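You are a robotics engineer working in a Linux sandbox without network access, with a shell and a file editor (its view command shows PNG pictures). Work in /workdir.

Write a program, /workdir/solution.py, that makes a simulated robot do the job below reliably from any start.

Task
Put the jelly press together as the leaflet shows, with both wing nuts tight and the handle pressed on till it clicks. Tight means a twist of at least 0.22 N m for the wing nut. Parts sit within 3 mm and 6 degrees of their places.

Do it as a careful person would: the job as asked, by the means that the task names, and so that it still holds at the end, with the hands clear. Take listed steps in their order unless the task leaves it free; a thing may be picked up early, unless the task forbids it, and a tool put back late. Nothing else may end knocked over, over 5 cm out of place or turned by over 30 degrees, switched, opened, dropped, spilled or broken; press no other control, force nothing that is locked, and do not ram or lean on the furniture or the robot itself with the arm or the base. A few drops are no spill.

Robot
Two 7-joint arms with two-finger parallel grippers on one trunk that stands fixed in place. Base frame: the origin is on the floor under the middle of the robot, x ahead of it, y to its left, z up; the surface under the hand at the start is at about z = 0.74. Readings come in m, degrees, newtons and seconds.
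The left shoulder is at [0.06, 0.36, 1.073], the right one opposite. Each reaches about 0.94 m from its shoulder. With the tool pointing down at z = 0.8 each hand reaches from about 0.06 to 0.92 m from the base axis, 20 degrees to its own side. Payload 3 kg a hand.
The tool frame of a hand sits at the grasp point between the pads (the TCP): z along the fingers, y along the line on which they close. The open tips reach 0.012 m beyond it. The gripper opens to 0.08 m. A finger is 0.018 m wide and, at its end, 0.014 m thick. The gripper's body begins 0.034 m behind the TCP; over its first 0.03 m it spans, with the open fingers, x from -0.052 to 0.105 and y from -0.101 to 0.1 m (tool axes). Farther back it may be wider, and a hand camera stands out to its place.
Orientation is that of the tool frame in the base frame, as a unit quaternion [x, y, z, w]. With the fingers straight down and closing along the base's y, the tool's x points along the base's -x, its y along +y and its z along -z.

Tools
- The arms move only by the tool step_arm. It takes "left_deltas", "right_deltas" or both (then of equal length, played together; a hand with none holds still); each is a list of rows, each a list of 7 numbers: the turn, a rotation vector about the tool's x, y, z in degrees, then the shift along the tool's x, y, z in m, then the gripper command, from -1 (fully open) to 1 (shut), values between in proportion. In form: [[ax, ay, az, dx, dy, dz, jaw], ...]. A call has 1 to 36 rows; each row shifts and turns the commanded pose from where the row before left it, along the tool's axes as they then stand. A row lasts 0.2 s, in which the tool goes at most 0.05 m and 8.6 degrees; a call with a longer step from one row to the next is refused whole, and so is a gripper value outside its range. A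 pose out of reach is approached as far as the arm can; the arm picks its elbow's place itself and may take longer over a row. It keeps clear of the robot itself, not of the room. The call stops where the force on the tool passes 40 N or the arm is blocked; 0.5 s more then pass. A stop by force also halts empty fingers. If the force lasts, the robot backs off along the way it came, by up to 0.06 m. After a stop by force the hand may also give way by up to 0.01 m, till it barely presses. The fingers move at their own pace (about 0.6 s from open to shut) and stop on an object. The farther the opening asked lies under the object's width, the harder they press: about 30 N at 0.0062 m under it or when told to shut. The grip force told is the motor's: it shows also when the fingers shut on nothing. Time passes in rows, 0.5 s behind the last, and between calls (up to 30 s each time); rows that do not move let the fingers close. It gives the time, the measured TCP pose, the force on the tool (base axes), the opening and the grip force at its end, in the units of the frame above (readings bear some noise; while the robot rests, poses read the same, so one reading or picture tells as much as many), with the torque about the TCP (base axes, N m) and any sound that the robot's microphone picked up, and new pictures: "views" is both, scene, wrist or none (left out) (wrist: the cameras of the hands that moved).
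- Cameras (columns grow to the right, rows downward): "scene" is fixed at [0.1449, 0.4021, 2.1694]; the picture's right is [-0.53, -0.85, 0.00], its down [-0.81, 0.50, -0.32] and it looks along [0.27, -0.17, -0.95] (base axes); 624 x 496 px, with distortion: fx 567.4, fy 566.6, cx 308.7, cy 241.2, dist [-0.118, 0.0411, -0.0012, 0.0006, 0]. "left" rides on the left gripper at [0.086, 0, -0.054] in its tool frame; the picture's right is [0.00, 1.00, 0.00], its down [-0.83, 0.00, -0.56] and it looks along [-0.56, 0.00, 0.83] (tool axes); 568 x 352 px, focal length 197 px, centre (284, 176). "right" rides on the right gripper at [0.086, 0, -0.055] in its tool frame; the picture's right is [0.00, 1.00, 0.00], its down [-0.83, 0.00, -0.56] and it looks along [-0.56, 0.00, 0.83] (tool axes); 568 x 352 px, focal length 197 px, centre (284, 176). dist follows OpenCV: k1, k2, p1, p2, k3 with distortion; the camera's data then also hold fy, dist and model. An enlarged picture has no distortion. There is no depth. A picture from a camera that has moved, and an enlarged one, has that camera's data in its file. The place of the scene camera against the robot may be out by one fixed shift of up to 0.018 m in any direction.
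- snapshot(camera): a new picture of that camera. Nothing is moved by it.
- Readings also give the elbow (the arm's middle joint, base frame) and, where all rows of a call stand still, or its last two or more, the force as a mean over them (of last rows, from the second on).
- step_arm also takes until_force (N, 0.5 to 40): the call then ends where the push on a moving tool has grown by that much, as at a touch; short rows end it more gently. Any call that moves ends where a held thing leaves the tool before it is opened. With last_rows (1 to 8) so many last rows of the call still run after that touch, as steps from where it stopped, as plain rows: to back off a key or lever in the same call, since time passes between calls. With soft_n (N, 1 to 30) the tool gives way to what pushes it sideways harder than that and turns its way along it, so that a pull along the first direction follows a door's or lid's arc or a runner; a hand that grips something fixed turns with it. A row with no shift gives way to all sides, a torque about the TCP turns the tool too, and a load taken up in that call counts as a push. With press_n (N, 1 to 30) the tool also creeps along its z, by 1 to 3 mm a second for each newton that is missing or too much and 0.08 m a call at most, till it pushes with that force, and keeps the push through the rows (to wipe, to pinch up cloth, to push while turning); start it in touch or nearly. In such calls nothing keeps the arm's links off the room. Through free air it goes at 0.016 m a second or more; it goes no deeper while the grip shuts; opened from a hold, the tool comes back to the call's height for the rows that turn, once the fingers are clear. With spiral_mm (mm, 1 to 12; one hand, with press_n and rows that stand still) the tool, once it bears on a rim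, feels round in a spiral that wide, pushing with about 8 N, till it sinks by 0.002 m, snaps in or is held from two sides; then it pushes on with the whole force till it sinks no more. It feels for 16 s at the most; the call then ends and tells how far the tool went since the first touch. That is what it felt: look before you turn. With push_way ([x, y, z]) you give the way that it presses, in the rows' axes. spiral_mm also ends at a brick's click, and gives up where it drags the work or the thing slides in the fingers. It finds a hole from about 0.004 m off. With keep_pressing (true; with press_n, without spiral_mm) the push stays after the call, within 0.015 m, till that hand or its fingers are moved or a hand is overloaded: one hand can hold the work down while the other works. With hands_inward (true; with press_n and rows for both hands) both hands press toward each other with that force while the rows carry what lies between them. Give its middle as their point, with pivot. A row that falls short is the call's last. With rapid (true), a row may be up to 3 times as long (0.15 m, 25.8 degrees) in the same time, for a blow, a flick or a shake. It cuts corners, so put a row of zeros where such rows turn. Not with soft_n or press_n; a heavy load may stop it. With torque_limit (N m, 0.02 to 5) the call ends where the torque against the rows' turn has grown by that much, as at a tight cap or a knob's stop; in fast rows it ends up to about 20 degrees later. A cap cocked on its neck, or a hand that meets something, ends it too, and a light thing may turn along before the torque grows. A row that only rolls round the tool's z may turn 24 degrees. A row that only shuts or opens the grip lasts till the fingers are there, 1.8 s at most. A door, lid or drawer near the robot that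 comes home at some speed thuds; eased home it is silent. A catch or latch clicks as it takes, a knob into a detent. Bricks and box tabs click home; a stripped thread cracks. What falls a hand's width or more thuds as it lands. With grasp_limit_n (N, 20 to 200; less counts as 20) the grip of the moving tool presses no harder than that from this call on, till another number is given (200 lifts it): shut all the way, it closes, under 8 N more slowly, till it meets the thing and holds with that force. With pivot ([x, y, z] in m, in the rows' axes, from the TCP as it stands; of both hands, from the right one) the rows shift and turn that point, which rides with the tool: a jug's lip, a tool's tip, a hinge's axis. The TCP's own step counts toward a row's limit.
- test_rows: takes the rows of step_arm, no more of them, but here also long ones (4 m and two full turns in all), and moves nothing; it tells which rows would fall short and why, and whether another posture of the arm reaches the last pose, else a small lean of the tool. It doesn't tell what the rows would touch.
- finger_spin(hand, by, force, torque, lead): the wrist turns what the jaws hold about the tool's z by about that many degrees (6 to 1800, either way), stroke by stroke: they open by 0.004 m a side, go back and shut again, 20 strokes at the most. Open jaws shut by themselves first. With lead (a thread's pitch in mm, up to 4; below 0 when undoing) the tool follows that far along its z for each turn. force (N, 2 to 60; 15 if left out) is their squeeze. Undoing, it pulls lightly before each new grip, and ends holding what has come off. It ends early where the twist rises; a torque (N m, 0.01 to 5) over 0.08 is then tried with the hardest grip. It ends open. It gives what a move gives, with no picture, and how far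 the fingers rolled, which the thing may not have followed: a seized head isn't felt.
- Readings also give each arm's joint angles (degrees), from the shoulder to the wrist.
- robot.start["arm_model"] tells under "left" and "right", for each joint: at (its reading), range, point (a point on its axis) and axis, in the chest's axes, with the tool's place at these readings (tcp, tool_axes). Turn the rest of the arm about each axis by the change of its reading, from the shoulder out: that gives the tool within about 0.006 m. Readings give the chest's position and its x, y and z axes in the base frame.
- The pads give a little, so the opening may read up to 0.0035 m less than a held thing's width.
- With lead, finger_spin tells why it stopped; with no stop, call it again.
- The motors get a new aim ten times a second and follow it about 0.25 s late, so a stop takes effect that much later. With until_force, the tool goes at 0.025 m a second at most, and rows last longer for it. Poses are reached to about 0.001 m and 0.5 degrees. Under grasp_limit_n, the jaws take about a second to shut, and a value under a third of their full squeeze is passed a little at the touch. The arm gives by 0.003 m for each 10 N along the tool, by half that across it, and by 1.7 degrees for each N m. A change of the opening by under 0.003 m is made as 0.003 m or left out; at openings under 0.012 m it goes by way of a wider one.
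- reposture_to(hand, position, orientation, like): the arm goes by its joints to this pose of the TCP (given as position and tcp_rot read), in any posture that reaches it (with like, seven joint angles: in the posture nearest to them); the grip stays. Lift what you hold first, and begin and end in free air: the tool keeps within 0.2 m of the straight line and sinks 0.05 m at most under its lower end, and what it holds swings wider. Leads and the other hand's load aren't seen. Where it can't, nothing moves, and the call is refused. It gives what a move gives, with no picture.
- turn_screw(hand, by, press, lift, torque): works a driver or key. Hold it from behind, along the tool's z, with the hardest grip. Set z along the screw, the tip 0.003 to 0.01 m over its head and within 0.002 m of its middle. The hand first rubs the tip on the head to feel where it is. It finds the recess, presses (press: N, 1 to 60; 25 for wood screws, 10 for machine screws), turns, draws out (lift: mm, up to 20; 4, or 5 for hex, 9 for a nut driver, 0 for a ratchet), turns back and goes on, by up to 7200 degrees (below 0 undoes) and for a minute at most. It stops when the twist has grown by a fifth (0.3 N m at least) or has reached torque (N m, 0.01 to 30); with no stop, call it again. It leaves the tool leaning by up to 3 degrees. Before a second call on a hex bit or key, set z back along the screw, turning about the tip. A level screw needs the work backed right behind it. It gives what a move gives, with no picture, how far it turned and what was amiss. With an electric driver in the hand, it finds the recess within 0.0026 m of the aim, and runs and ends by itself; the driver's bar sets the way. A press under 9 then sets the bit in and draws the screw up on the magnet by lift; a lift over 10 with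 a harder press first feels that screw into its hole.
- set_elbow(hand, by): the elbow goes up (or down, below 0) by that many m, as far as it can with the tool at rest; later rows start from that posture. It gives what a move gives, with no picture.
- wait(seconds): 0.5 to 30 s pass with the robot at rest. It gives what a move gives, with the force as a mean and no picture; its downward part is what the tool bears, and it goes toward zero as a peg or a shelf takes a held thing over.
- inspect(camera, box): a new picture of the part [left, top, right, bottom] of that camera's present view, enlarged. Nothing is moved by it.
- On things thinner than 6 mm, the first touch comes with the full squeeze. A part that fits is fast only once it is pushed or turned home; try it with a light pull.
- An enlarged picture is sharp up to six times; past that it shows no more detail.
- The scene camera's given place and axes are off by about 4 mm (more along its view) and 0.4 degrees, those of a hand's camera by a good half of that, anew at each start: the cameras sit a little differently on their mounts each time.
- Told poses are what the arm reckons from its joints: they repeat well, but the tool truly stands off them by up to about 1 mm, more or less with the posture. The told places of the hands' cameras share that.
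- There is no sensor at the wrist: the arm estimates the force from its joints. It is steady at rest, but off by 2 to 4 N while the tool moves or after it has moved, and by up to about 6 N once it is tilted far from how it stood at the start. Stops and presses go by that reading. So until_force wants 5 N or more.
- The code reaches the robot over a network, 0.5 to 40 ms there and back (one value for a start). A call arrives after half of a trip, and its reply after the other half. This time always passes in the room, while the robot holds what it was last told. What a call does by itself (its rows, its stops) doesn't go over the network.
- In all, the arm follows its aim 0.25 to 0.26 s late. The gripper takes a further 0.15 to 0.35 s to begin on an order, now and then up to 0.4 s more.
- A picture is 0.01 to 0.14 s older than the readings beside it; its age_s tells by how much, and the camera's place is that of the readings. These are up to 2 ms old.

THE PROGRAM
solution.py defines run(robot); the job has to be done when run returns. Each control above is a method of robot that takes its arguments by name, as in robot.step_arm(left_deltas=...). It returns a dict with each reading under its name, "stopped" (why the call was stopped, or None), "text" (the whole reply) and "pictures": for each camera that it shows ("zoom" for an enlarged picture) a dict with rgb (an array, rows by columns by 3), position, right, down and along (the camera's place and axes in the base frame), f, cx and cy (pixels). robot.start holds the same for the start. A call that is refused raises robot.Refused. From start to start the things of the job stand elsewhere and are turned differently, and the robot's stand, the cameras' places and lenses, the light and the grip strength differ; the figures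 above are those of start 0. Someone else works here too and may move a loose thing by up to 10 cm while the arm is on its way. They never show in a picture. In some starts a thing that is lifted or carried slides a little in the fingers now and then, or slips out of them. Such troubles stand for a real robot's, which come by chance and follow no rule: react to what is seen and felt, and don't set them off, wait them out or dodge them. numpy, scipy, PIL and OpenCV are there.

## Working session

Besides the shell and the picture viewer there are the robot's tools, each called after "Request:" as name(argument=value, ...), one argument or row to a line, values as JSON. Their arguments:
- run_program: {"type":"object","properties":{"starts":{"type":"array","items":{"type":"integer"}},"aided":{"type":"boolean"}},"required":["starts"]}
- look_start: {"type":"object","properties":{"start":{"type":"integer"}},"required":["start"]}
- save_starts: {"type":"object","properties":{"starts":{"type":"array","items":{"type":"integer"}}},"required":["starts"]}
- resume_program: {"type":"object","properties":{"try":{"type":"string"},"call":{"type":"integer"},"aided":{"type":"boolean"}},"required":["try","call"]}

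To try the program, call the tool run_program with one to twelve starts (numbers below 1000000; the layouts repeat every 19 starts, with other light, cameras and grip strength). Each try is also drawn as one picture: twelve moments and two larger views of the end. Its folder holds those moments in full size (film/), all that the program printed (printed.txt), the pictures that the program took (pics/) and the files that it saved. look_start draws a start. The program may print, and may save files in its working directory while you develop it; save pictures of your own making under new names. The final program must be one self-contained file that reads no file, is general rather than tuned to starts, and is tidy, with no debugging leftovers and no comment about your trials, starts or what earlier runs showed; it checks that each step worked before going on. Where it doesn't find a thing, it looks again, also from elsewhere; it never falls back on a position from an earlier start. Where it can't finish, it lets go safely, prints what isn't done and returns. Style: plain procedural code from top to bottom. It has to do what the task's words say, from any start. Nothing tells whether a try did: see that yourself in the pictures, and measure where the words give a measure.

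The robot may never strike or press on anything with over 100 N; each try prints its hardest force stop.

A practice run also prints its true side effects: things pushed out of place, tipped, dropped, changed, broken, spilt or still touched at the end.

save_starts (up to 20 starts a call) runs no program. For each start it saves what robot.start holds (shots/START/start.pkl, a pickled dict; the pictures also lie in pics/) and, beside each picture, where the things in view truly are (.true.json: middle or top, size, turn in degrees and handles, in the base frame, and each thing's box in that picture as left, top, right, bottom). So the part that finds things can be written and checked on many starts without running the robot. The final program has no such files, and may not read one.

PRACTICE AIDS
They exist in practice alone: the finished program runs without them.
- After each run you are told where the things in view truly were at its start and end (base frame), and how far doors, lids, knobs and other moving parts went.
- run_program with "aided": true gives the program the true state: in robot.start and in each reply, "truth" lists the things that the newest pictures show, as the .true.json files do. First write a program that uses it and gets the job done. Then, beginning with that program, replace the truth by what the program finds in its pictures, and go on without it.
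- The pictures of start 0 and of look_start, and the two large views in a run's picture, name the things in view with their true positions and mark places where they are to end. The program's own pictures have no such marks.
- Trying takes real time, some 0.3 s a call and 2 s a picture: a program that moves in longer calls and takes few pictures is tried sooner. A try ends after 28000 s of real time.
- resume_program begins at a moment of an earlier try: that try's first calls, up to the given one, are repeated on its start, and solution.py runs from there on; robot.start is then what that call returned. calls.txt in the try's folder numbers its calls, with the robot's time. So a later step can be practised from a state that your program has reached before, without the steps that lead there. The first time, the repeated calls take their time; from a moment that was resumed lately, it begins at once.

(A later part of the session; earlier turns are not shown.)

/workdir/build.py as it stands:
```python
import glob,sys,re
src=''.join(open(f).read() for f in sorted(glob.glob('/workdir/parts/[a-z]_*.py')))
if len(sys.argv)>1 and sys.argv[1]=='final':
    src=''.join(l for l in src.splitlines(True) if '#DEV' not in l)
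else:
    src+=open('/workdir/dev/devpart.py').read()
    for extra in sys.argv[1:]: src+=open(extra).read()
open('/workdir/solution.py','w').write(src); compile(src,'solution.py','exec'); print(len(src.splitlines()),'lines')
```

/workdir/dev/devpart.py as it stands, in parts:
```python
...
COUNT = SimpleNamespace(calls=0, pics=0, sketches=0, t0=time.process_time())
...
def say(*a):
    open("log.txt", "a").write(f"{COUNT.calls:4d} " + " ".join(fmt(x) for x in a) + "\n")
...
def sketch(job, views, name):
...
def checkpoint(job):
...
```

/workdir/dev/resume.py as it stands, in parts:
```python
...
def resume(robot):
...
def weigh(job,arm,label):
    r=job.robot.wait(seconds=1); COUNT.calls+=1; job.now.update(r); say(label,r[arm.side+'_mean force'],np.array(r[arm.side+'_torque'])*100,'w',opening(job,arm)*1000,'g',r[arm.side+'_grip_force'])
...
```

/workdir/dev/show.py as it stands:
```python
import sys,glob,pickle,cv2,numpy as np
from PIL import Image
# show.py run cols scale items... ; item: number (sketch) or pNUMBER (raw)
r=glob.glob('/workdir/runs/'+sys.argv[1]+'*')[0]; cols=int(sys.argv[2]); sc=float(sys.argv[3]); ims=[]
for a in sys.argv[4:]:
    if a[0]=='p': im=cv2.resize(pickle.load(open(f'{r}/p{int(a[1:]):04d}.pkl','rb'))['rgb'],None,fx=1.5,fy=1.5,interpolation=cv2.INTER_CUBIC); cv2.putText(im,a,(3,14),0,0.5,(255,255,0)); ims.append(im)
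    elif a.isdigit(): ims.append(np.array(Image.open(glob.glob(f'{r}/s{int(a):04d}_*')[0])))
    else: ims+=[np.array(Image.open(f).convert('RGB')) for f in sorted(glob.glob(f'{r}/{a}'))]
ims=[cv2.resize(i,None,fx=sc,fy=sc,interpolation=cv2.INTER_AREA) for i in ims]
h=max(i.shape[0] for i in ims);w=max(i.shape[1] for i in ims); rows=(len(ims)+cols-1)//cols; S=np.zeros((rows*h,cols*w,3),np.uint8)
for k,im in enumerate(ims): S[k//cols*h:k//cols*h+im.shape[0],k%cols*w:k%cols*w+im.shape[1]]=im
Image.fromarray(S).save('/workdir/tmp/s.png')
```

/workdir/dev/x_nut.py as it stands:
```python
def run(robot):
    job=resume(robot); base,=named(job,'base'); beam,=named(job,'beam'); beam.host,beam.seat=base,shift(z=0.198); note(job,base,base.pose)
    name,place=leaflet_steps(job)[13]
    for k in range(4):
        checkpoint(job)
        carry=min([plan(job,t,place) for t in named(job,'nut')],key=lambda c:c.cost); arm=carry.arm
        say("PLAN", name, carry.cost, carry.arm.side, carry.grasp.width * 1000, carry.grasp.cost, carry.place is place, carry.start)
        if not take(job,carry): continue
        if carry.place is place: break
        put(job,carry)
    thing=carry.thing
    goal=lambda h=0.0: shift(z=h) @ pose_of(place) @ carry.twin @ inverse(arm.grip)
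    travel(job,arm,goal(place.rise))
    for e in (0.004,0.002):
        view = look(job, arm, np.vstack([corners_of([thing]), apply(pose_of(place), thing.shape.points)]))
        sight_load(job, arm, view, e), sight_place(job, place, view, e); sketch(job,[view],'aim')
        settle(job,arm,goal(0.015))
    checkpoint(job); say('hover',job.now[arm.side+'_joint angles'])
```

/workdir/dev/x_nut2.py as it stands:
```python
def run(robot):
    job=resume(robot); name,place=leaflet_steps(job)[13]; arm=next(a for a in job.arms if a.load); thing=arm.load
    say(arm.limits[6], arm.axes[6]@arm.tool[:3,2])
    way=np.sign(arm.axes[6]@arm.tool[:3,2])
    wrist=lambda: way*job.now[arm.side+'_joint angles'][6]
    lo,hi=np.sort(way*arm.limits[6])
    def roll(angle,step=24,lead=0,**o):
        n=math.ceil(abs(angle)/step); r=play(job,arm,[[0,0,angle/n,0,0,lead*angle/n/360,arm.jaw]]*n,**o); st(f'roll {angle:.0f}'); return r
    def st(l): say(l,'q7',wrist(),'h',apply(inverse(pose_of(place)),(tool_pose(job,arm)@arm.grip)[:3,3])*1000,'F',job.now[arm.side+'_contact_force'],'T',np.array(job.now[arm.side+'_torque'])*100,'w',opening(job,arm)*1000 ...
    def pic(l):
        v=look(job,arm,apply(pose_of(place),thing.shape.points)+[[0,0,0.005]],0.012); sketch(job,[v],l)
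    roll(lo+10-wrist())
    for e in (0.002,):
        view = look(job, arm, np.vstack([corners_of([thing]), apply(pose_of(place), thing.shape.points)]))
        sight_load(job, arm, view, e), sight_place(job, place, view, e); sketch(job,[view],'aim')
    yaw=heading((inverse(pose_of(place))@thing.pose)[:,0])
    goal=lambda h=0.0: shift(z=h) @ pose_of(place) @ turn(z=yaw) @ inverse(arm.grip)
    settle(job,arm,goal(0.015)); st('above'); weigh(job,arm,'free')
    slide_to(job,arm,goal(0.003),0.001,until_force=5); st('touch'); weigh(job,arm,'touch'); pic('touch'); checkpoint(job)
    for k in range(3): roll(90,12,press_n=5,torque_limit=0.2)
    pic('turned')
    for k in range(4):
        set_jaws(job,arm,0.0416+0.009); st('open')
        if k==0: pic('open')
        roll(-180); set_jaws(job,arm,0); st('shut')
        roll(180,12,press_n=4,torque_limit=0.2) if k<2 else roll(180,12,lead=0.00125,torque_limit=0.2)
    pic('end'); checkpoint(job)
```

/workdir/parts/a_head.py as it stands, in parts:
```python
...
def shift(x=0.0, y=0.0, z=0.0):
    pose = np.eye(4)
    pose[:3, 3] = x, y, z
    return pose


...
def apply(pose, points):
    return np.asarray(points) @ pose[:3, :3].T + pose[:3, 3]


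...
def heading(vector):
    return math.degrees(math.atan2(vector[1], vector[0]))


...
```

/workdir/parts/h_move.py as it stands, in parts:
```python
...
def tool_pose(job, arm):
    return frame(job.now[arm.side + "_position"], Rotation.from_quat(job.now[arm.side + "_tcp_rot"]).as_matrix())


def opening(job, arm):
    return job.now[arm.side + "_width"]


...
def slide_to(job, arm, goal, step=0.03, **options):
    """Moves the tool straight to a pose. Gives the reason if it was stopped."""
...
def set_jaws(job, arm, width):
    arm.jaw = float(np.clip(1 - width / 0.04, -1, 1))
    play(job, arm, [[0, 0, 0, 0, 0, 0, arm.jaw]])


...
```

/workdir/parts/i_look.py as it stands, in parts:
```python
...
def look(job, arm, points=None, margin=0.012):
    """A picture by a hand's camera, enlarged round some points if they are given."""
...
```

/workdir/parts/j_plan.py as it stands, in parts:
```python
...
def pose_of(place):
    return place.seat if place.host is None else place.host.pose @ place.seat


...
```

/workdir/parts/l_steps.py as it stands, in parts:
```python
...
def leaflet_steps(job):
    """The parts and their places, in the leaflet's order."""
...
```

```bash
cd /workdir && cat runs/019_start16/trace.txt; tail -3 runs/019_start16/calls.txt; ls runs/019_start16 runs/019_start16/film; diff <(cut -d' ' -f1-4 runs/018_start16/calls.txt) <(cut -d' ' -f1-4 runs/019_start16/calls.txt) | head -20; sed -n 1,22p runs/018_start16/trace.txt | cut -c1-110
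```

```text
 404 t552 right 10  [0.5091 0.1365 0.9905 h64 t179] w0.0 g25.4 F(1.7 -0.2 -0.9) T[0.25, 0.19, 0.01] q[17, 30, 36, 95, -19, 62, -185] 
402 548.3 s inspect
403 549.2 s step_arm
404 551.8 s step_arm
runs/019_start16:
calls.txt
film
film.png
log.txt
printed.txt
solution.py
texts.txt
trace.txt

runs/019_start16/film:
00_478s.png
01_478s.png
02_504s.png
03_504s.png
04_504s.png
05_504s.png
06_531s.png
07_531s.png
08_531s.png
09_531s.png
10_552s.png
11_552s.png
367,391c367,391
< 367 500.2 s step_arm
< 368 502.0 s reposture_to
< 369 503.8 s reposture_to
< 370 503.8 s inspect
< 371 504.7 s step_arm
< 372 507.1 s step_arm
< 373 508.2 s step_arm
< 374 508.9 s step_arm
< 375 509.9 s step_arm
< 376 511.0 s step_arm
< 377 512.6 s step_arm
< 378 513.9 s step_arm
< 379 516.9 s step_arm
< 380 519.1 s step_arm
< 381 521.3 s reposture_to
< 382 523.5 s reposture_to
< 383 525.2 s reposture_to
< 384 526.9 s reposture_to
< 385 527.9 s step_arm
 358 t484 left 1  [0.3302 0.6195 1.1501 h-135 t180] w53.9 g0.2 F(-0.4 0.4 0.3) T[0.1, 0.11, 0.12] q[-42, -33, 
 359 t487 left swing  [0.6137 0.6071 1.0695 h-164 t166] w53.9 g0.0 F(-1.3 -0.1 0.6) T[0.08, 0.02, 0.08] q[-29,
 360 t490 left swing  [0.8131 0.4556 0.8749 h172 t155] w53.9 g0.0 F(-1.1 0.5 0.4) T[0.05, 0.11, 0.14] q[-8, 42
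 361 t491 left 2  [0.8152 0.4554 0.8271 h172 t155] w53.9 g0.1 F(0.0 0.6 -0.2) T[-0.01, 0.19, 0.19] q[-9, 48, 2
 363 t493 left 5  [0.8172 0.4532 0.7853 h172 t155] w53.9 g0.0 F(0.9 0.4 -0.8) T[-0.03, 0.2, 0.2] q[-9, 53, 3, 
 364 t495 left 7 {'until_force': 8} [0.8168 0.4527 0.7573 h172 t155] w53.9 g0.1 F(-0.3 1.1 -0.9) T[0.02, 0.15,
 365 t497 left 1  [0.8168 0.4526 0.7571 h172 t155] w40.9 g33.0 F(-0.3 1.1 -0.7) T[0.02, 0.14, 0.1] q[-10, 57, 
 366 t499 left 5  [0.8167 0.4528 0.7772 h172 t155] w40.9 g33.6 F(-0.2 -0.4 -2.2) T[0.12, 0.12, 0.19] q[-10, 54
 367 t500 left 5  [0.8163 0.4527 0.8764 h172 t155] w40.9 g33.1 F(-0.1 0.1 -1.6) T[0.14, 0.15, 0.18] q[-8, 42, 
 368 t502 left swing  [0.7744 0.0903 0.9382 h84 t155] w40.9 g33.2 F(-0.6 0.0 -0.9) T[0.08, 0.14, 0.19] q[21, 3
 369 t504 left swing  [0.6050 -0.1913 1.0296 h0 t130] w40.9 g33.1 F(-0.1 0.3 -2.0) T[-0.01, 0.02, 0.11] q[50, 
 371 t505 left 1  [0.6052 -0.1903 1.0293 h-1 t130] w40.9 g33.0 F(-0.2 0.0 -2.5) T[0.03, -0.02, 0.28] q[50, 31,
 372 t507 left 9  [0.6059 -0.1908 0.7895 h-1 t130] w40.9 g32.7 F(-0.6 -0.4 -2.7) T[0.09, -0.04, 0.15] q[53, 56
 373 t508 left 3  [0.6053 -0.1895 0.7632 h0 t130] w40.9 g33.1 F(-1.1 1.3 -1.9) T[-0.06, -0.14, 0.13] q[53, 59,
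 374 t509 left 1  [0.6055 -0.1893 0.7742 h-1 t130] w40.9 g33.1 F(0.8 0.2 -2.7) T[-0.07, -0.03, 0.21] q[53, 58,
 375 t510 left 2  [0.6057 -0.1904 0.7642 h-0 t129] w40.9 g33.0 F(-1.2 0.4 -0.9) T[0.03, 0.09, 0.18] q[54, 59, 
 376 t511 left 3 {'until_force': 8} [0.6060 -0.1904 0.7596 h-1 t130] w40.9 g33.8 F(0.2 0.1 3.8) T[-0.02, -0.05
 377 t513 left 1  [0.6059 -0.1903 0.7596 h-1 t130] w53.2 g0.1 F(-0.3 0.8 -1.1) T[-0.02, 0.02, 0.24] q[54, 60, 
 378 t514 left 4  [0.6057 -0.1894 0.8161 h-1 t130] w53.2 g0.1 F(0.1 -0.1 -1.4) T[-0.02, 0.16, 0.16] q[53, 52, 
 379 t517 right 1  [0.3302 -0.6202 1.1501 h135 t180] w53.9 g0.1 F(0.0 -1.3 -1.0) T[0.07, -0.18, 0.0] q[-43, -3
 380 t519 left 8  [0.6063 -0.1896 0.9645 h-1 t130] w53.2 g0.1 F(0.5 -0.7 -2.9) T[0.06, 0.03, 0.28] q[50, 37, -
 381 t521 left swing  [0.6593 0.4040 1.1163 h125 t148] w53.2 g0.0 F(0.2 0.2 -0.5) T[0.13, 0.14, 0.13] q[6, 2, 
```

View /workdir/runs/019_start16/film.png

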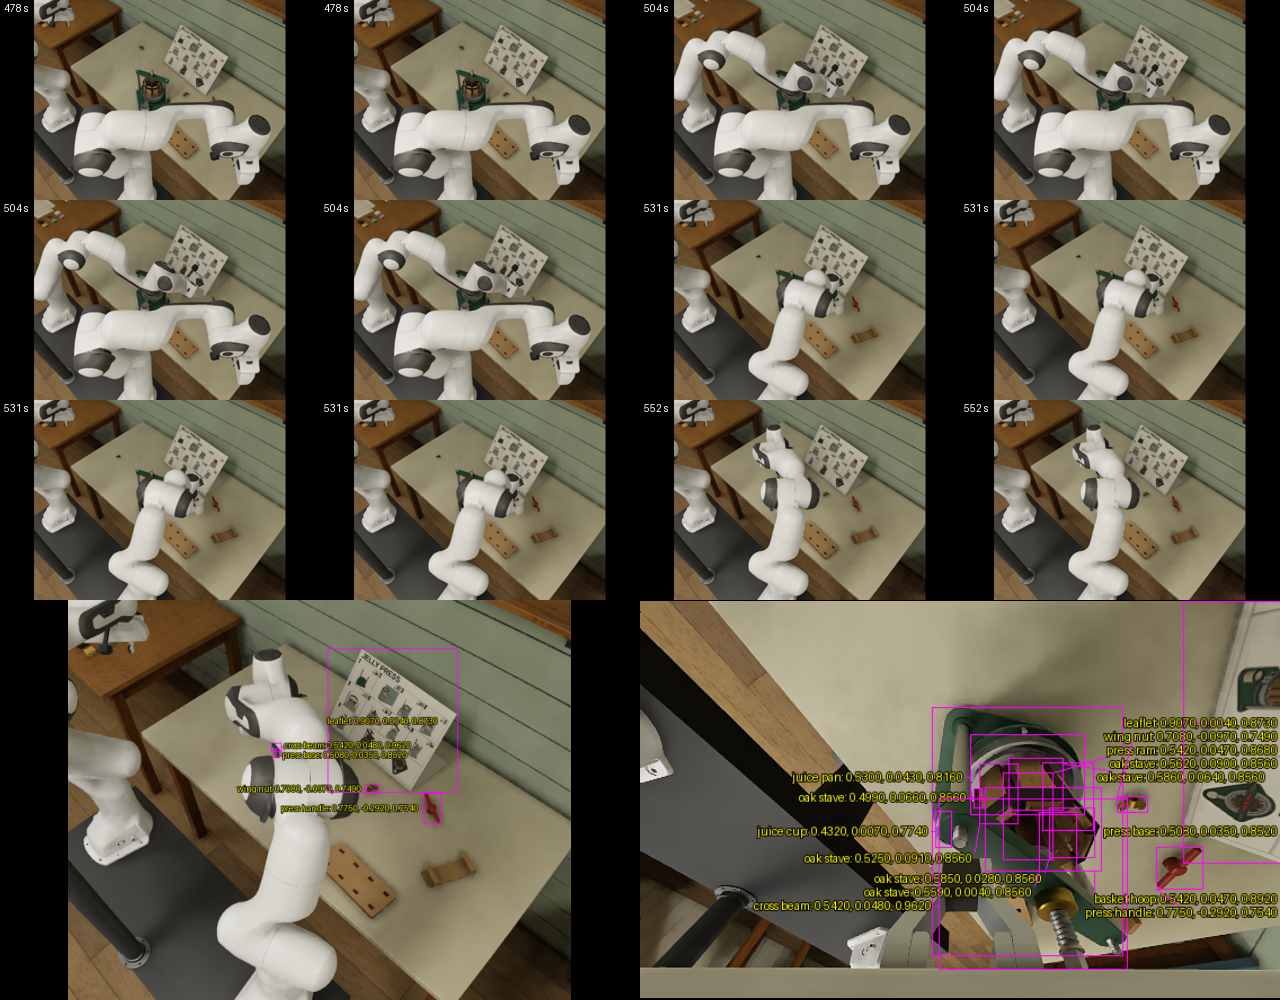

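```bash
cd /workdir && python - <<'E'
a=open('dev/x_nut.py').read(); b=open('dev/x_nut2.py').read()
b=b.split('\n',2)[2].replace('roll(lo+10-wrist())','roll(lo+40-wrist())').replace("for k in range(3): roll(90,12,press_n=5,torque_limit=0.2)","for k in range(3): roll(80,12,press_n=5,torque_limit=0.2)")
b=b.replace("for k in range(4):","for k in range(20):").replace("roll(180,12,press_n=4,torque_limit=0.2) if k<2 else roll(180,12,lead=0.00125,torque_limit=0.2)","if (roll(180,12,press_n=4,torque_limit=0.2) if k<3 else roll(180,6,lead=0.00125,torque_limit=0.2)): weigh(job,arm,'stop'); break")
b=b.replace("    pic('end')","    for lim in (0.15,0.15,0.15): roll(10,1,torque_limit=lim); weigh(job,arm,'t')\n    pic('end')")
open('dev/x_nut3.py','w').write(a+b)
E
python dev/mkresume.py 017_start16 356 && python build.py dev/resume.py dev/x_nut3.py
```

```text
1433 lines
```

Request:
resume_program(
  try="017_start16",
  call=356,
  aided=true,
)

```text
start 16: the program ran to its end; ended at 601 s after 79 calls; force stops 0; side effects: press nut0 is still touched; picture: runs/020_start16/film.png
truly, at the start (base frame, m): press base middle [0.508, 0.035, 0.852], turned -69.0 degrees; juice cup middle [0.513, 0.35, 0.763], turned 99.0 degrees; juice pan middle [0.659, 0.289, 0.752], turned -90.0 degrees; oak stave middle [0.398, -0.185, 0.794], turned -5.0 degrees; oak stave middle [0.393, -0.247, 0.794], turned -5.0 degrees; oak stave middle [0.387, -0.309, 0.794], turned -5.0 degrees; oak stave middle [0.382, -0.371, 0.794], turned -5.0 degrees; oak stave middle [0.458, -0.191, 0.794], turned -5.0 degrees; oak stave middle [0.453, -0.253, 0.794], turned -5.0 degrees; oak stave middle [0.447, -0.314, 0.794], turned -5.0 degrees; oak stave middle [0.441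, -0.376, 0.794], turned -5.0 degrees; basket hoop middle [0.596, -0.253, 0.748], turned -87.0 degrees; press ram middle [0.407, 0.265, 0.788], turned 175.0 degrees; cross beam middle [0.631, -0.464, 0.793], turned -27.0 degrees; wing nut middle [0.82, 0.452, 0.749], turned -99.0 degrees; wing nut middle [0.708, -0.097, 0.749], turned -19.0 degrees
truly, at the end (base frame, m): press base middle [0.508, 0.035, 0.852], turned -69.0 degrees; juice cup middle [0.432, 0.007, 0.774], turned -29.0 degrees; juice pan middle [0.53, 0.043, 0.816], turned -69.0 degrees; oak stave middle [0.586, 0.064, 0.856], turned 21.0 degrees; oak stave middle [0.562, 0.09, 0.856], turned 65.0 degrees; oak stave middle [0.525, 0.091, 0.856], turned -69.0 degrees; basket hoop middle [0.542, 0.047, 0.892], turned -24.0 degrees; press ram middle [0.542, 0.047, 0.868], turned 164.0 degrees; cross beam middle [0.542, 0.048, 0.962], turned -69.0 degrees; wing nut middle [0.509, 0.137, 0.97], turned 47.0 degrees; wing nut middle [0.708, -0.097, 0.749], turned -19.0 degrees; press handle middle [0.775, -0.292, 0.754], turned 58.0 degrees; leaflet middle [0.907, 0.004, 0.873], turned -96.0 degrees
```

```bash
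cd /workdir && tail -n +12 runs/020_start16/log.txt; tail -n 26 runs/020_start16/trace.txt | cut -c1-190; python dev/show.py 020 3 0.6 's04*'
```

```text
 392   load 0.87 (-0.5 -0.5 -0.3 0.0 -0.7 0.8)
 392   place 0.94 (0.6 -0.2 -0.4 0.1 -0.0 -0.0)
 400   load 0.89 (0.1 0.1 0.2 0.0 0.2 -0.1)
 400   place 0.92 (-0.2 0.1 -0.4 0.0 -0.0 0.0)
 403 hover (46.4 25.5 1.9 95.3 -0.9 59.6 27.3)
 403 (-206.0 116.0) 1.00
 404 roll -193 q7 -156.50 h (0.3 -2.4 15.1) F (2.4 -0.3 -1.3) T (8.0 29.0 4.0) w 40.90
 405   load 0.88 (1.3 -1.0 0.2 0.6 -0.1 -0.4)
 405   place 0.88 (-0.9 -1.5 -0.7 -0.1 -0.1 0.0)
 406 above q7 -156.80 h (-0.1 0.2 15.4) F (2.0 -0.2 -1.4) T (3.0 0.0 -1.0) w 40.90
 407 free (2.0 -0.1 -1.4) (3.0 0.0 0.0) w 40.90 g 32.60
 408   STOP stopped in row 9 (right hand): the force on the tool changed by as much as was asked; the commanded pose now lies on the row's line, as far along as the tool got
 408 touch q7 -156.20 h (0.1 0.3 8.1) F (2.1 -0.8 -1.6) T (-21.0 23.0 -2.0) w 40.90
 409 touch (2.0 -0.9 -1.6) (-16.0 22.0 -2.0) w 40.90 g 32.90
 411   STOP stopped in row 2 (right hand): the torque grew by the amount asked; the commanded pose is now the measured one
 411 roll 80 q7 -150.30 h (-0.0 0.5 8.1) F (0.6 -0.3 0.7) T (-4.0 1.0 5.0) w 40.90
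 412   STOP stopped in row 7 (right hand): the torque grew by the amount asked; the commanded pose is now the measured one
 412 roll 80 q7 -74.00 h (0.6 1.8 7.5) F (0.2 -1.7 1.0) T (-7.0 -19.0 7.0) w 40.90
 413 roll 80 q7 2.30 h (2.1 1.6 7.1) F (0.2 -0.8 4.2) T (-1.0 11.0 -4.0) w 40.90
 415 open q7 2.40 h (2.1 1.6 7.0) F (1.2 0.2 -0.8) T (1.0 3.0 -2.0) w 51.10
 417 roll -180 q7 -168.10 h (-0.2 0.1 3.6) F (1.0 -1.6 -0.5) T (0.0 -16.0 9.0) w 51.10
 418 shut q7 -167.60 h (0.3 0.2 3.5) F (0.7 -3.1 -0.1) T (30.0 -14.0 32.0) w 40.90
 419 roll 180 q7 3.30 h (2.3 1.3 2.3) F (-1.8 -3.1 3.6) T (3.0 -6.0 4.0) w 40.90
 420 open q7 2.90 h (2.1 1.6 -0.1) F (-0.7 -1.5 -0.8) T (15.0 -39.0 5.0) w 51.10
 421 roll -180 q7 -166.80 h (-0.2 0.5 -0.4) F (2.6 -0.5 0.0) T (-8.0 7.0 15.0) w 51.10
 422 shut q7 -166.50 h (0.4 0.2 -0.5) F (0.5 -0.7 -0.2) T (-14.0 -3.0 11.0) w 41.30
 423 roll 180 q7 3.80 h (2.0 1.6 -1.4) F (2.4 -1.6 2.9) T (19.0 9.0 12.0) w 41.30
 424 open q7 3.90 h (2.1 1.5 -1.5) F (2.9 -0.8 -1.5) T (2.0 -13.0 11.0) w 50.40
 425 roll -180 q7 -165.60 h (0.5 0.0 -3.8) F (1.5 -0.5 -0.5) T (-10.0 3.0 12.0) w 50.40
 426 shut q7 -165.10 h (0.4 0.4 -3.6) F (0.5 -0.2 -0.7) T (9.0 -1.0 -2.0) w 41.30
 427   STOP stopped in row 9 (right hand): the torque grew by the amount asked; the commanded pose is now the measured one
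 427 roll 180 q7 -86.70 h (1.0 1.7 -4.1) F (2.0 -1.4 -2.3) T (0.0 -7.0 -12.0) w 41.30
 428 stop (1.9 -1.1 -2.6) (2.0 2.0 -19.0) w 41.30 g 32.60
 429   STOP stopped in row 3 (right hand): the torque grew by the amount asked; the commanded pose is now the measured one
 429 roll 10 q7 -84.80 h (1.0 1.7 -4.1) F (0.3 -1.7 -2.5) T (3.0 -17.0 -2.0) w 41.30
 430 t (0.2 -1.8 -2.5) (5.0 -17.0 -2.0) w 41.30 g 32.70
 431   STOP stopped in row 3 (right hand): the torque grew by the amount asked; the commanded pose is now the measured one
 431 roll 10 q7 -83.40 h (1.0 1.7 -4.1) F (1.0 -1.2 -1.7) T (-9.0 7.0 12.0) w 41.30
 432 t (1.0 -1.3 -1.7) (-11.0 7.0 10.0) w 41.30 g 33.60
 433   STOP stopped in row 5 (right hand): the torque grew by the amount asked; the commanded pose is now the measured one
 433 roll 10 q7 -80.00 h (1.1 1.7 -4.1) F (1.4 0.2 -0.5) T (-14.0 -6.0 -11.0) w 41.30
 434 t (1.5 0.1 -0.4) (-11.0 -6.0 -13.0) w 41.30 g 32.60
 398 t546 right 1  [0.5078 0.1362 0.9985 h-158 t179] w40.9 g33.3 F(0.7 -0.1 -2.7) T[-0.14, -0.11, 0.05] q[46, 25, 2, 95, 0, 61, 26] 
 399 t547 right 1  [0.5084 0.1369 0.9901 h-159 t179] w40.9 g33.3 F(2.1 -2.0 -0.8) T[0.3, 0.03, 0.17] q[46, 26, 2, 95, 0, 60, 27] 
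 401 t548 right 1  [0.5067 0.1369 0.9888 h-158 t180] w40.9 g32.3 F(0.9 0.7 0.1) T[-0.02, -0.03, 0.01] q[46, 25, 2, 96, -1, 60, 27] 
 402 t549 right 1  [0.5083 0.1364 0.9987 h-159 t179] w40.9 g32.9 F(1.0 -0.5 -0.8) T[-0.1, -0.04, 0.08] q[46, 25, 2, 95, 0, 60, 27] 
 403 t549 right 1  [0.5078 0.1367 0.9887 h-159 t180] w40.9 g32.6 F(0.7 -0.9 -0.4) T[-0.06, -0.03, 0.08] q[46, 26, 2, 95, -1, 60, 27] 
 404 t552 right 9  [0.5076 0.1367 0.9890 h34 t180] w40.9 g33.1 F(2.4 -0.3 -1.3) T[0.08, 0.29, 0.04] q[22, 29, 30, 95, -16, 61, -156] 
 406 t553 right 1  [0.5076 0.1367 0.9887 h35 t179] w40.9 g33.0 F(2.0 -0.2 -1.4) T[0.03, 0.0, -0.01] q[22, 28, 30, 96, -17, 60, -157] 
 408 t557 right 13 {'until_force': 5} [0.5078 0.1366 0.9814 h34 t180] w40.9 g32.5 F(2.1 -0.8 -1.6) T[-0.21, 0.23, -0.02] q[22, 29, 30, 96, -17, 59, -156] stopped in row 9 (right hand): the f
 411 t559 right 7 {'press_n': 5, 'torque_limit': 0.2} [0.5078 0.1367 0.9814 h28 t180] w40.9 g33.0 F(0.6 -0.3 0.7) T[-0.04, 0.01, 0.05] q[23, 29, 29, 96, -16, 59, -150] stopped in row 2 (righ
 412 t562 right 7 {'press_n': 5, 'torque_limit': 0.2} [0.5078 0.1371 0.9808 h-52 t179] w40.9 g33.0 F(0.2 -1.7 1.0) T[-0.07, -0.19, 0.07] q[33, 27, 18, 96, -10, 59, -74] stopped in row 7 (rig
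 413 t564 right 7 {'press_n': 5, 'torque_limit': 0.2} [0.5083 0.1371 0.9804 h-132 t180] w40.9 g33.1 F(0.2 -0.8 4.2) T[-0.01, 0.11, -0.04] q[43, 26, 6, 96, -4, 58, 2] 
 415 t566 right 1  [0.5083 0.1370 0.9803 h-132 t180] w51.1 g0.0 F(1.2 0.2 -0.8) T[0.01, 0.03, -0.02] q[43, 26, 6, 96, -4, 58, 2] 
 417 t568 right 8  [0.5077 0.1370 0.9769 h49 t179] w51.1 g0.0 F(1.0 -1.6 -0.5) T[0.0, -0.16, 0.09] q[18, 31, 36, 96, -21, 60, -168] 
 418 t570 right 1  [0.5080 0.1365 0.9768 h48 t180] w40.9 g32.6 F(0.7 -3.1 -0.1) T[0.3, -0.14, 0.32] q[18, 31, 36, 96, -21, 60, -168] 
 419 t573 right 15 {'press_n': 4, 'torque_limit': 0.2} [0.5082 0.1368 0.9756 h-132 t180] w40.9 g32.1 F(-1.8 -3.1 3.6) T[0.03, -0.06, 0.04] q[40, 26, 9, 96, -5, 58, 3] 
 420 t574 right 1  [0.5083 0.1370 0.9732 h-132 t180] w51.1 g0.1 F(-0.7 -1.5 -0.8) T[0.15, -0.39, 0.05] q[40, 27, 9, 96, -5, 58, 3] 
 421 t577 right 8  [0.5082 0.1372 0.9729 h49 t180] w51.1 g0.0 F(2.6 -0.5 0.0) T[-0.08, 0.07, 0.15] q[16, 32, 38, 96, -23, 60, -167] 
 422 t578 right 1  [0.5080 0.1366 0.9728 h48 t179] w41.3 g32.4 F(0.5 -0.7 -0.2) T[-0.14, -0.03, 0.11] q[16, 32, 38, 96, -23, 60, -166] 
 423 t583 right 15 {'press_n': 4, 'torque_limit': 0.2} [0.5083 0.1371 0.9719 h-132 t180] w41.3 g32.5 F(2.4 -1.6 2.9) T[0.19, 0.09, 0.12] q[39, 27, 11, 96, -6, 57, 4] 
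 424 t584 right 1  [0.5083 0.1370 0.9718 h-132 t180] w50.4 g0.0 F(2.9 -0.8 -1.5) T[0.02, -0.13, 0.11] q[39, 27, 11, 96, -6, 57, 4] 
 425 t586 right 8  [0.5078 0.1364 0.9695 h48 t179] w50.4 g0.0 F(1.5 -0.5 -0.5) T[-0.1, 0.03, 0.12] q[14, 33, 40, 96, -25, 60, -166] 
 426 t588 right 1  [0.5081 0.1366 0.9697 h48 t179] w41.3 g33.3 F(0.5 -0.2 -0.7) T[0.09, -0.01, -0.02] q[14, 33, 40, 96, -25, 60, -165] 
 427 t591 right 15 {'press_n': 4, 'torque_limit': 0.2} [0.5081 0.1366 0.9692 h-36 t179] w41.3 g32.9 F(2.0 -1.4 -2.3) T[0.0, -0.07, -0.12] q[25, 29, 27, 96, -16, 59, -87] stopped in row 9 (ri
 429 t594 right 10 {'torque_limit': 0.15} [0.5081 0.1366 0.9692 h-38 t179] w41.3 g33.0 F(0.3 -1.7 -2.5) T[0.03, -0.17, -0.02] q[26, 29, 26, 96, -16, 59, -85] stopped in row 3 (right hand): t
 431 t596 right 10 {'torque_limit': 0.15} [0.5081 0.1366 0.9692 h-39 t179] w41.3 g33.0 F(1.0 -1.2 -1.7) T[-0.09, 0.07, 0.12] q[26, 29, 26, 96, -15, 59, -83] stopped in row 3 (right hand): th
 433 t600 right 10 {'torque_limit': 0.15} [0.5081 0.1366 0.9692 h-43 t179] w41.3 g33.0 F(1.4 0.2 -0.5) T[-0.14, -0.06, -0.11] q[26, 29, 26, 96, -15, 59, -80] stopped in row 5 (right hand): t
```

View /workdir/tmp/s.png

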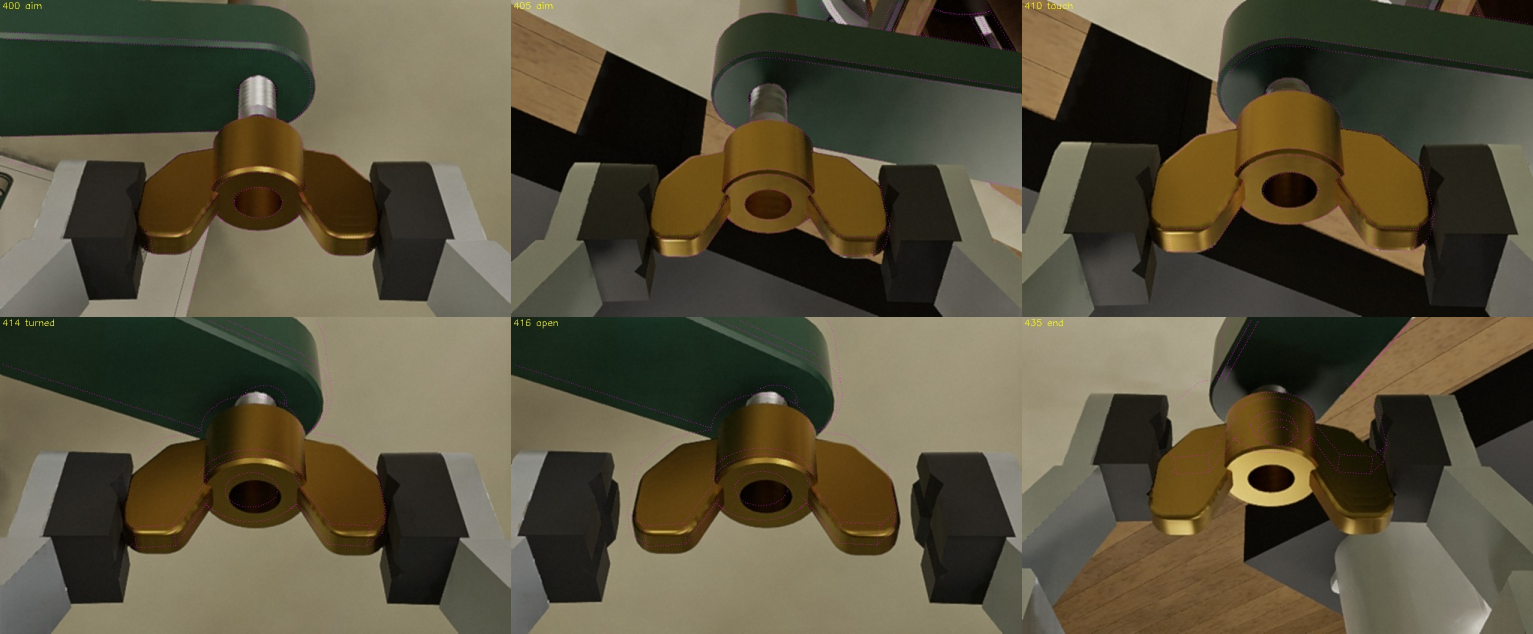

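```bash
cd /workdir && awk '/^ 413 /,/^ 417 /' runs/020_start16/texts.txt | cut -c1-330; cat > dev/x_nut4.py <<'E'
def run(robot):
    job=resume(robot); name,place=leaflet_steps(job)[13]; arm=next(a for a in job.arms if a.load); thing=arm.load
    def st(l): say(l,'q7',job.now[arm.side+'_joint angles'][6],'pos',(tool_pose(job,arm)[:3,3]-[0.508,0.1367,0.954])*1000,'h',heading(tool_pose(job,arm)[:,0]),'F',job.now[arm.side+'_contact_force'],'T',np.array(job.now[arm.side+'_torque'])*100,'w',opening(job,arm)*1000)
    def pic(l):
        v=look(job,arm,apply(pose_of(place),thing.shape.points)+[[0,0,0.005]],0.012); sketch(job,[v],l)
        print([t for t in job.now.get('truth',[]) if 'nut' in t['name']])
    arm.load=None
    set_jaws(job,arm,0.05); st('open')
    slide_to(job,arm,shift(z=0.009)@tool_pose(job,arm)); st('up'); set_jaws(job,arm,0); st('shut'); pic('shut')
    for by in (60,180,360):
        r=robot.finger_spin(hand=arm.side,by=by,force=20,torque=0.3,lead=1.25); COUNT.calls+=1; job.now.update(r); print(r['text'].split('\n')[0],[l for l in r['text'].split('\n') if not l.startswith(('left','right','chest','clock'))]); st(f'spin {by}'); pic(f'spin{by}')
    r=robot.step_arm(right_deltas=[[0,0,0,0,0,0,arm.jaw]],views='wrist'); print([t for t in r['truth'] if 'nut' in t['name']])
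E
ls runs/020_start16/c*; python dev/mkresume.py 020_start16 435 && python build.py dev/resume.py dev/x_nut4.py
```

```text
 413 clock: 564.4
left_position: [0.3302, 0.6204, 1.1497]
left_tcp_rot: [-0.381, 0.925, -0.001, 0.0]
left_contact_force: [-0.2, 0.0, 0.1]
left_torque: [0.05, 0.17, 0.14]
left_width: 0.0532
left_grip_force: 0.1
left_joint angles: [-42.5, -33.3, -1.2, 139.2, -0.6, 74.2, 1.5]
left_elbow: [-0.018, 0.2909, 1.382]
right_position: [0.5083, 0.1371, 0.9804]
right_tcp_rot: [-0.406, 0.914, -0.004, 0.001]
right_contact_force: [0.2, -0.8, 4.2]
right_torque: [-0.01, 0.11, -0.04]
right_width: 0.0409
right_grip_force: 33.1
right_joint angles: [42.6, 26.1, 6.4, 96.0, -3.7, 58.2, 2.3]
right_elbow: [0.21, -0.2089, 1.3209]
right joints allow a turn about the tool's z of: [120.0, -230.0]
chest position: [-0.0001, 0.0001, 1.0729]
chest axes: [[1.0, 0.0, 0.0001], [0.0, 1.0, 0.0], [-0.0001, 0.0, 1.0]]
 415 clock: 565.9
left_position: [0.3303, 0.6204, 1.1496]
left_tcp_rot: [-0.381, 0.925, -0.001, 0.0]
left_contact_force: [-0.3, -0.1, 0.0]
left_mean force: [-0.33, 0.01, 0.06]
left_torque: [0.06, 0.17, 0.13]
left_width: 0.0532
left_grip_force: 0.0
left_joint angles: [-42.5, -33.3, -1.2, 139.2, -0.6, 74.2, 1.5]
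left_elbow: [-0.018, 0.2909, 1.382]
right_position: [0.5083, 0.137, 0.9803]
right_tcp_rot: [-0.405, 0.914, -0.004, 0.001]
right_contact_force: [1.2, 0.2, -0.8]
right_mean force: [1.13, 0.35, -0.69]
right_torque: [0.01, 0.03, -0.02]
right_width: 0.0511
right_grip_force: 0.0
right_joint angles: [42.6, 26.1, 6.3, 96.0, -3.7, 58.2, 2.4]
right_elbow: [0.21, -0.2089, 1.3209]
right joints allow a turn about the tool's z of: [120.0, -230.0]
chest position: [0.0, 0.0001, 1.0729]
chest axes: [[1.0, 0.0, 0.0], [0.0, 1.0, 0.0], [0.0, 0.0, 1.0]]
 417 clock: 568.1
runs/020_start16/c0357.pkl
runs/020_start16/c0376.pkl
runs/020_start16/c0403.pkl
runs/020_start16/c0410.pkl
runs/020_start16/c0435.pkl
runs/020_start16/calls.txt
1401 lines
```

Request:
resume_program(
  try="020_start16",
  call=435,
  aided=true,
)

```text
start 16: the program ran to its end; ended at 663 s after 11 calls; force stops 0; side effects: press nut0 is still touched; picture: runs/021_start16/film.png
truly, at the start (base frame, m): press base middle [0.508, 0.035, 0.852], turned -69.0 degrees; juice cup middle [0.513, 0.35, 0.763], turned 99.0 degrees; juice pan middle [0.659, 0.289, 0.752], turned -90.0 degrees; oak stave middle [0.398, -0.185, 0.794], turned -5.0 degrees; oak stave middle [0.393, -0.247, 0.794], turned -5.0 degrees; oak stave middle [0.387, -0.309, 0.794], turned -5.0 degrees; oak stave middle [0.382, -0.371, 0.794], turned -5.0 degrees; oak stave middle [0.458, -0.191, 0.794], turned -5.0 degrees; oak stave middle [0.453, -0.253, 0.794], turned -5.0 degrees; oak stave middle [0.447, -0.314, 0.794], turned -5.0 degrees; oak stave middle [0.441, -0.376, 0.794], turned -5.0 degrees; basket hoop middle [0.596, -0.253, 0.748], turned -87.0 degrees; press ram middle [0.407, 0.265, 0.788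], turned 175.0 degrees; cross beam middle [0.631, -0.464, 0.793], turned -27.0 degrees; wing nut middle [0.82, 0.452, 0.749], turned -99.0 degrees; wing nut middle [0.708, -0.097, 0.749], turned -19.0 degrees
truly, at the end (base frame, m): press base middle [0.508, 0.035, 0.852], turned -69.0 degrees; juice cup middle [0.432, 0.007, 0.774], turned -29.0 degrees; juice pan middle [0.53, 0.043, 0.816], turned -69.0 degrees; oak stave middle [0.499, 0.066, 0.856], turned -24.0 degrees; oak stave middle [0.498, 0.03, 0.856], turned 21.0 degrees; oak stave middle [0.525, 0.091, 0.856], turned -69.0 degrees; oak stave middle [0.559, 0.004, 0.856], turned 111.0 degrees; basket hoop middle [0.542, 0.047, 0.892], turned -24.0 degrees; press ram middle [0.542, 0.047, 0.868], turned 164.0 degrees; cross beam middle [0.542, 0.048, 0.962], turned -69.0 degrees; wing nut middle [0.509, 0.137, 0.968], turned 168.0 degrees; wing nut middle [0.708, -0.097, 0.749], turned -19.0 degrees; press handle middle [0.775, -0.292, 0.754], turned 58.0 degrees; leaflet middle [0.907, 0.004, 0.873], turned -96.0 degrees
[{'name': 'wing nut', 'centre': [0.509, 0.137, 0.97], 'size': [0.042, 0.018, 0.022], 'yaw': 47.0, 'tilt': 0, 'foot_top_z': [0.959, 0.981]}, {'name': 'wing nut', 'centre': [0.708, -0.097, 0.749], 'size': [0.042, 0.018, 0.022], 'yaw': -19.0, 'tilt': 90, 'foot_top_z': [0.74, 0.758]}]
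clock: 611.0 ['fingers rolled: 60.0', 'strokes: 1']
[{'name': 'wing nut', 'centre': [0.509, 0.137, 0.97], 'size': [0.042, 0.018, 0.022], 'yaw': -13.0, 'tilt': 0, 'foot_top_z': [0.959, 0.981]}, {'name': 'wing nut', 'centre': [0.708, -0.097, 0.749], 'size': [0.042, 0.018, 0.022], 'yaw': -19.0, 'tilt': 90, 'foot_top_z': [0.74, 0.758]}]
clock: 629.9 ['fingers rolled: 180.0', 'strokes: 3']
[{'name': 'wing nut', 'centre': [0.509, 0.137, 0.97], 'size': [0.042, 0.018, 0.022], 'yaw': 168.0, 'tilt': 0, 'foot_top_z': [0.959, 0.981]}, {'name': 'wing nut', 'centre': [0.708, -0.097, 0.749], 'size': [0.042, 0.018, 0.022], 'yaw': -19.0, 'tilt': 90, 'foot_top_z': [0.74, 0.758]}]
clock: 660.8 ['fingers rolled: 360.0', 'strokes: 4']
[{'name': 'wing nut', 'centre': [0.509, 0.137, 0.968], 'size': [0.042, 0.018, 0.022], 'yaw': 168.0, 'tilt': 0, 'foot_top_z': [0.957, 0.979]}, {'name': 'wing nut', 'centre': [0.708, -0.097, 0.749], 'size': [0.042, 0.018, 0.022], 'yaw': -19.0, 'tilt': 90, 'foot_top_z': [0.74, 0.758]}]
[{'name': 'wing nut', 'centre': [0.509, 0.137, 0.968], 'size': [0.042, 0.018, 0.022], 'yaw': 168.0, 'tilt': 0, 'foot_top_z': [0.957, 0.979]}, {'name': 'wing nut', 'centre': [0.708, -0.097, 0.749], 'size': [0.042, 0.018, 0.022], 'yaw': -19.0, 'tilt': 90, 'foot_top_z': [0.74, 0.758]}]
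```

```bash
cd /workdir && cat runs/021_start16/log.txt; tail -4 runs/021_start16/calls.txt; cat > dev/x_nut5.py <<'E'
def run(robot):
    job=resume(robot); name,place=leaflet_steps(job)[13]; arm=next(a for a in job.arms if a.load); thing=arm.load
    def st(l): say(l,'t',job.now['clock'],'q7',job.now[arm.side+'_joint angles'][6],'pos',(tool_pose(job,arm)[:3,3]-[0.508,0.1367,0.954])*1000,'h',heading(tool_pose(job,arm)[:,0]),'F',job.now[arm.side+'_contact_force'],'T',np.array(job.now[arm.side+'_torque'])*100,'w',opening(job,arm)*1000)
    def pic(l):
        v=look(job,arm,apply(pose_of(place),thing.shape.points)+[[0,0,0.005]],0.012); sketch(job,[v],l)
    def tr():
        print('   ',[(t['yaw'],t['foot_top_z'],{k:v for k,v in t.items() if k not in('name','centre','size','yaw','tilt','foot_top_z')}) for t in job.now.get('truth',[]) if 'nut' in t['name']][0])
    def spin(by,**o):
        r=robot.finger_spin(hand=arm.side,by=by,**o); COUNT.calls+=1; job.now.update(r); print(by,o,r['stopped'],[l for l in r['text'].split('\n') if not l.startswith(('left','right','chest'))]); st(f'spin {by}'); pic(f'spin{by}'); tr(); arm.jaw=1-opening(job,arm)/0.04
    arm.load=None
    set_jaws(job,arm,0.05); st('open')
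    slide_to(job,arm,shift(z=0.009)@tool_pose(job,arm)); st('up')
    spin(1800,force=20,torque=0.3,lead=1.25)
    spin(360,force=20,torque=0.3,lead=1.25)
    spin(360,force=20,torque=0.45,lead=1.25)
    checkpoint(job)
E
python build.py dev/resume.py dev/x_nut5.py
```

```text
 436 open q7 -80.00 pos (0.0 -0.1 15.3) h -42.92 F (1.7 0.0 -0.5) T (-11.0 -6.0 -12.0) w 50.00
 437 up q7 -80.20 pos (0.0 -0.2 24.0) h -42.92 F (0.4 0.2 0.5) T (-19.0 -9.0 14.0) w 50.00
 438 shut q7 -80.20 pos (0.2 -0.1 23.9) h -42.92 F (0.4 0.8 0.0) T (-21.0 -11.0 13.0) w 41.30
 440 spin 60 q7 -23.80 pos (-0.1 -0.2 23.8) h -102.59 F (0.2 1.9 -1.1) T (-46.0 -9.0 6.0) w 63.30
 442 spin 180 q7 -23.00 pos (0.0 -0.2 23.1) h -102.66 F (2.3 -1.0 -0.4) T (-5.0 -11.0 9.0) w 63.30
 444 spin 360 q7 -21.80 pos (0.0 0.1 21.8) h -102.92 F (0.3 -1.9 -1.3) T (15.0 -9.0 13.0) w 63.30
443 630.0 s inspect
444 660.8 s finger_spin
445 660.8 s inspect
446 662.5 s step_arm
1405 lines
```

Request:
resume_program(
  try="020_start16",
  call=435,
  aided=true,
)

```text
start 16: the program ran to its end; ended at 730 s after 8 calls; force stops 0; side effects: none; picture: runs/022_start16/film.png
truly, at the start (base frame, m): press base middle [0.508, 0.035, 0.852], turned -69.0 degrees; juice cup middle [0.513, 0.35, 0.763], turned 99.0 degrees; juice pan middle [0.659, 0.289, 0.752], turned -90.0 degrees; oak stave middle [0.398, -0.185, 0.794], turned -5.0 degrees; oak stave middle [0.393, -0.247, 0.794], turned -5.0 degrees; oak stave middle [0.387, -0.309, 0.794], turned -5.0 degrees; oak stave middle [0.382, -0.371, 0.794], turned -5.0 degrees; oak stave middle [0.458, -0.191, 0.794], turned -5.0 degrees; oak stave middle [0.453, -0.253, 0.794], turned -5.0 degrees; oak stave middle [0.447, -0.314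, 0.794], turned -5.0 degrees; oak stave middle [0.441, -0.376, 0.794], turned -5.0 degrees; basket hoop middle [0.596, -0.253, 0.748], turned -87.0 degrees; press ram middle [0.407, 0.265, 0.788], turned 175.0 degrees; cross beam middle [0.631, -0.464, 0.793], turned -27.0 degrees; wing nut middle [0.82, 0.452, 0.749], turned -99.0 degrees; wing nut middle [0.708, -0.097, 0.749], turned -19.0 degrees
truly, at the end (base frame, m): press base middle [0.508, 0.035, 0.852], turned -69.0 degrees; juice cup middle [0.432, 0.007, 0.774], turned -29.0 degrees; juice pan middle [0.53, 0.043, 0.816], turned -69.0 degrees; oak stave middle [0.499, 0.067, 0.856], turned -24.0 degrees; oak stave middle [0.586, 0.064, 0.856], turned 21.0 degrees; oak stave middle [0.498, 0.03, 0.856], turned 21.0 degrees; oak stave middle [0.523, 0.004, 0.856], turned 66.0 degrees; oak stave middle [0.562, 0.09, 0.856], turned 65.0 degrees; oak stave middle [0.525, 0.091, 0.856], turned -69.0 degrees; oak stave middle [0.559, 0.004, 0.856], turned 111.0 degrees; basket hoop middle [0.542, 0.047, 0.892], turned -24.0 degrees; press ram middle [0.542, 0.047, 0.868], turned 164.0 degrees; cross beam middle [0.542, 0.048, 0.961], turned -69.0 degrees; wing nut middle [0.509, 0.137, 0.965], turned -87.0 degrees; wing nut middle [0.708, -0.097, 0.749], turned -19.0 degrees; press handle middle [0.775, -0.292, 0.754], turned 58.0 degrees
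1800 {'force': 20, 'torque': 0.3, 'lead': 1.25} None ['clock: 671.7', 'fingers rolled: 1090.0', 'strokes: 7']
    (38.0, [0.956, 0.978], {})
360 {'force': 20, 'torque': 0.3, 'lead': 1.25} None ['clock: 702.1', 'fingers rolled: 360.0', 'strokes: 3']
    (38.0, [0.954, 0.976], {})
360 {'force': 20, 'torque': 0.45, 'lead': 1.25} the twist at the wrist rose to the torque asked for ['clock: 730.1', 'fingers rolled: 156.0', 'strokes: 3', 'stopped: the twist at the wrist rose to the torque asked for']
    (-87.0, [0.954, 0.976], {})
```

```bash
cd /workdir && cat runs/022_start16/log.txt; python - <<'E'
s=open('dev/x_nut5.py').read()
s=s[:s.index("    spin(1800")]+'''    spin(1080,force=20,torque=0.3,lead=1.25)
    spin(360,force=20,torque=0.3,lead=1.25)
    for t in (0.15,0.15,0.25,0.25,0.35,0.45,0.6,0.6,0.8,1.0,1.3): spin(180,force=30,torque=t,lead=1.25)
    checkpoint(job)
'''
open('dev/x_nut5.py','w').write(s)
E
python build.py dev/resume.py dev/x_nut5.py
```

```text
 436 open t 602.60 q7 -80.00 pos (0.2 -0.2 15.1) h -42.92 F (1.7 0.0 -0.5) T (-11.0 -6.0 -12.0) w 50.00
 437 up t 603.30 q7 -80.20 pos (0.1 -0.1 24.3) h -42.92 F (0.4 0.2 0.5) T (-19.0 -9.0 14.0) w 50.00
 438 spin 1800 t 671.70 q7 102.00 pos (0.6 -0.3 20.0) h 126.67 F (-0.9 -1.2 1.2) T (-19.0 -43.0 10.0) w 63.30
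 440 spin 360 t 702.10 q7 101.90 pos (0.2 0.2 19.2) h 126.77 F (2.4 -1.7 0.1) T (3.0 2.0 -7.0) w 63.30
 442 spin 360 t 730.10 q7 30.20 pos (-0.5 0.1 18.4) h -157.16 F (1.3 -0.9 -1.1) T (-8.0 -4.0 7.0) w 63.30
1405 lines
```

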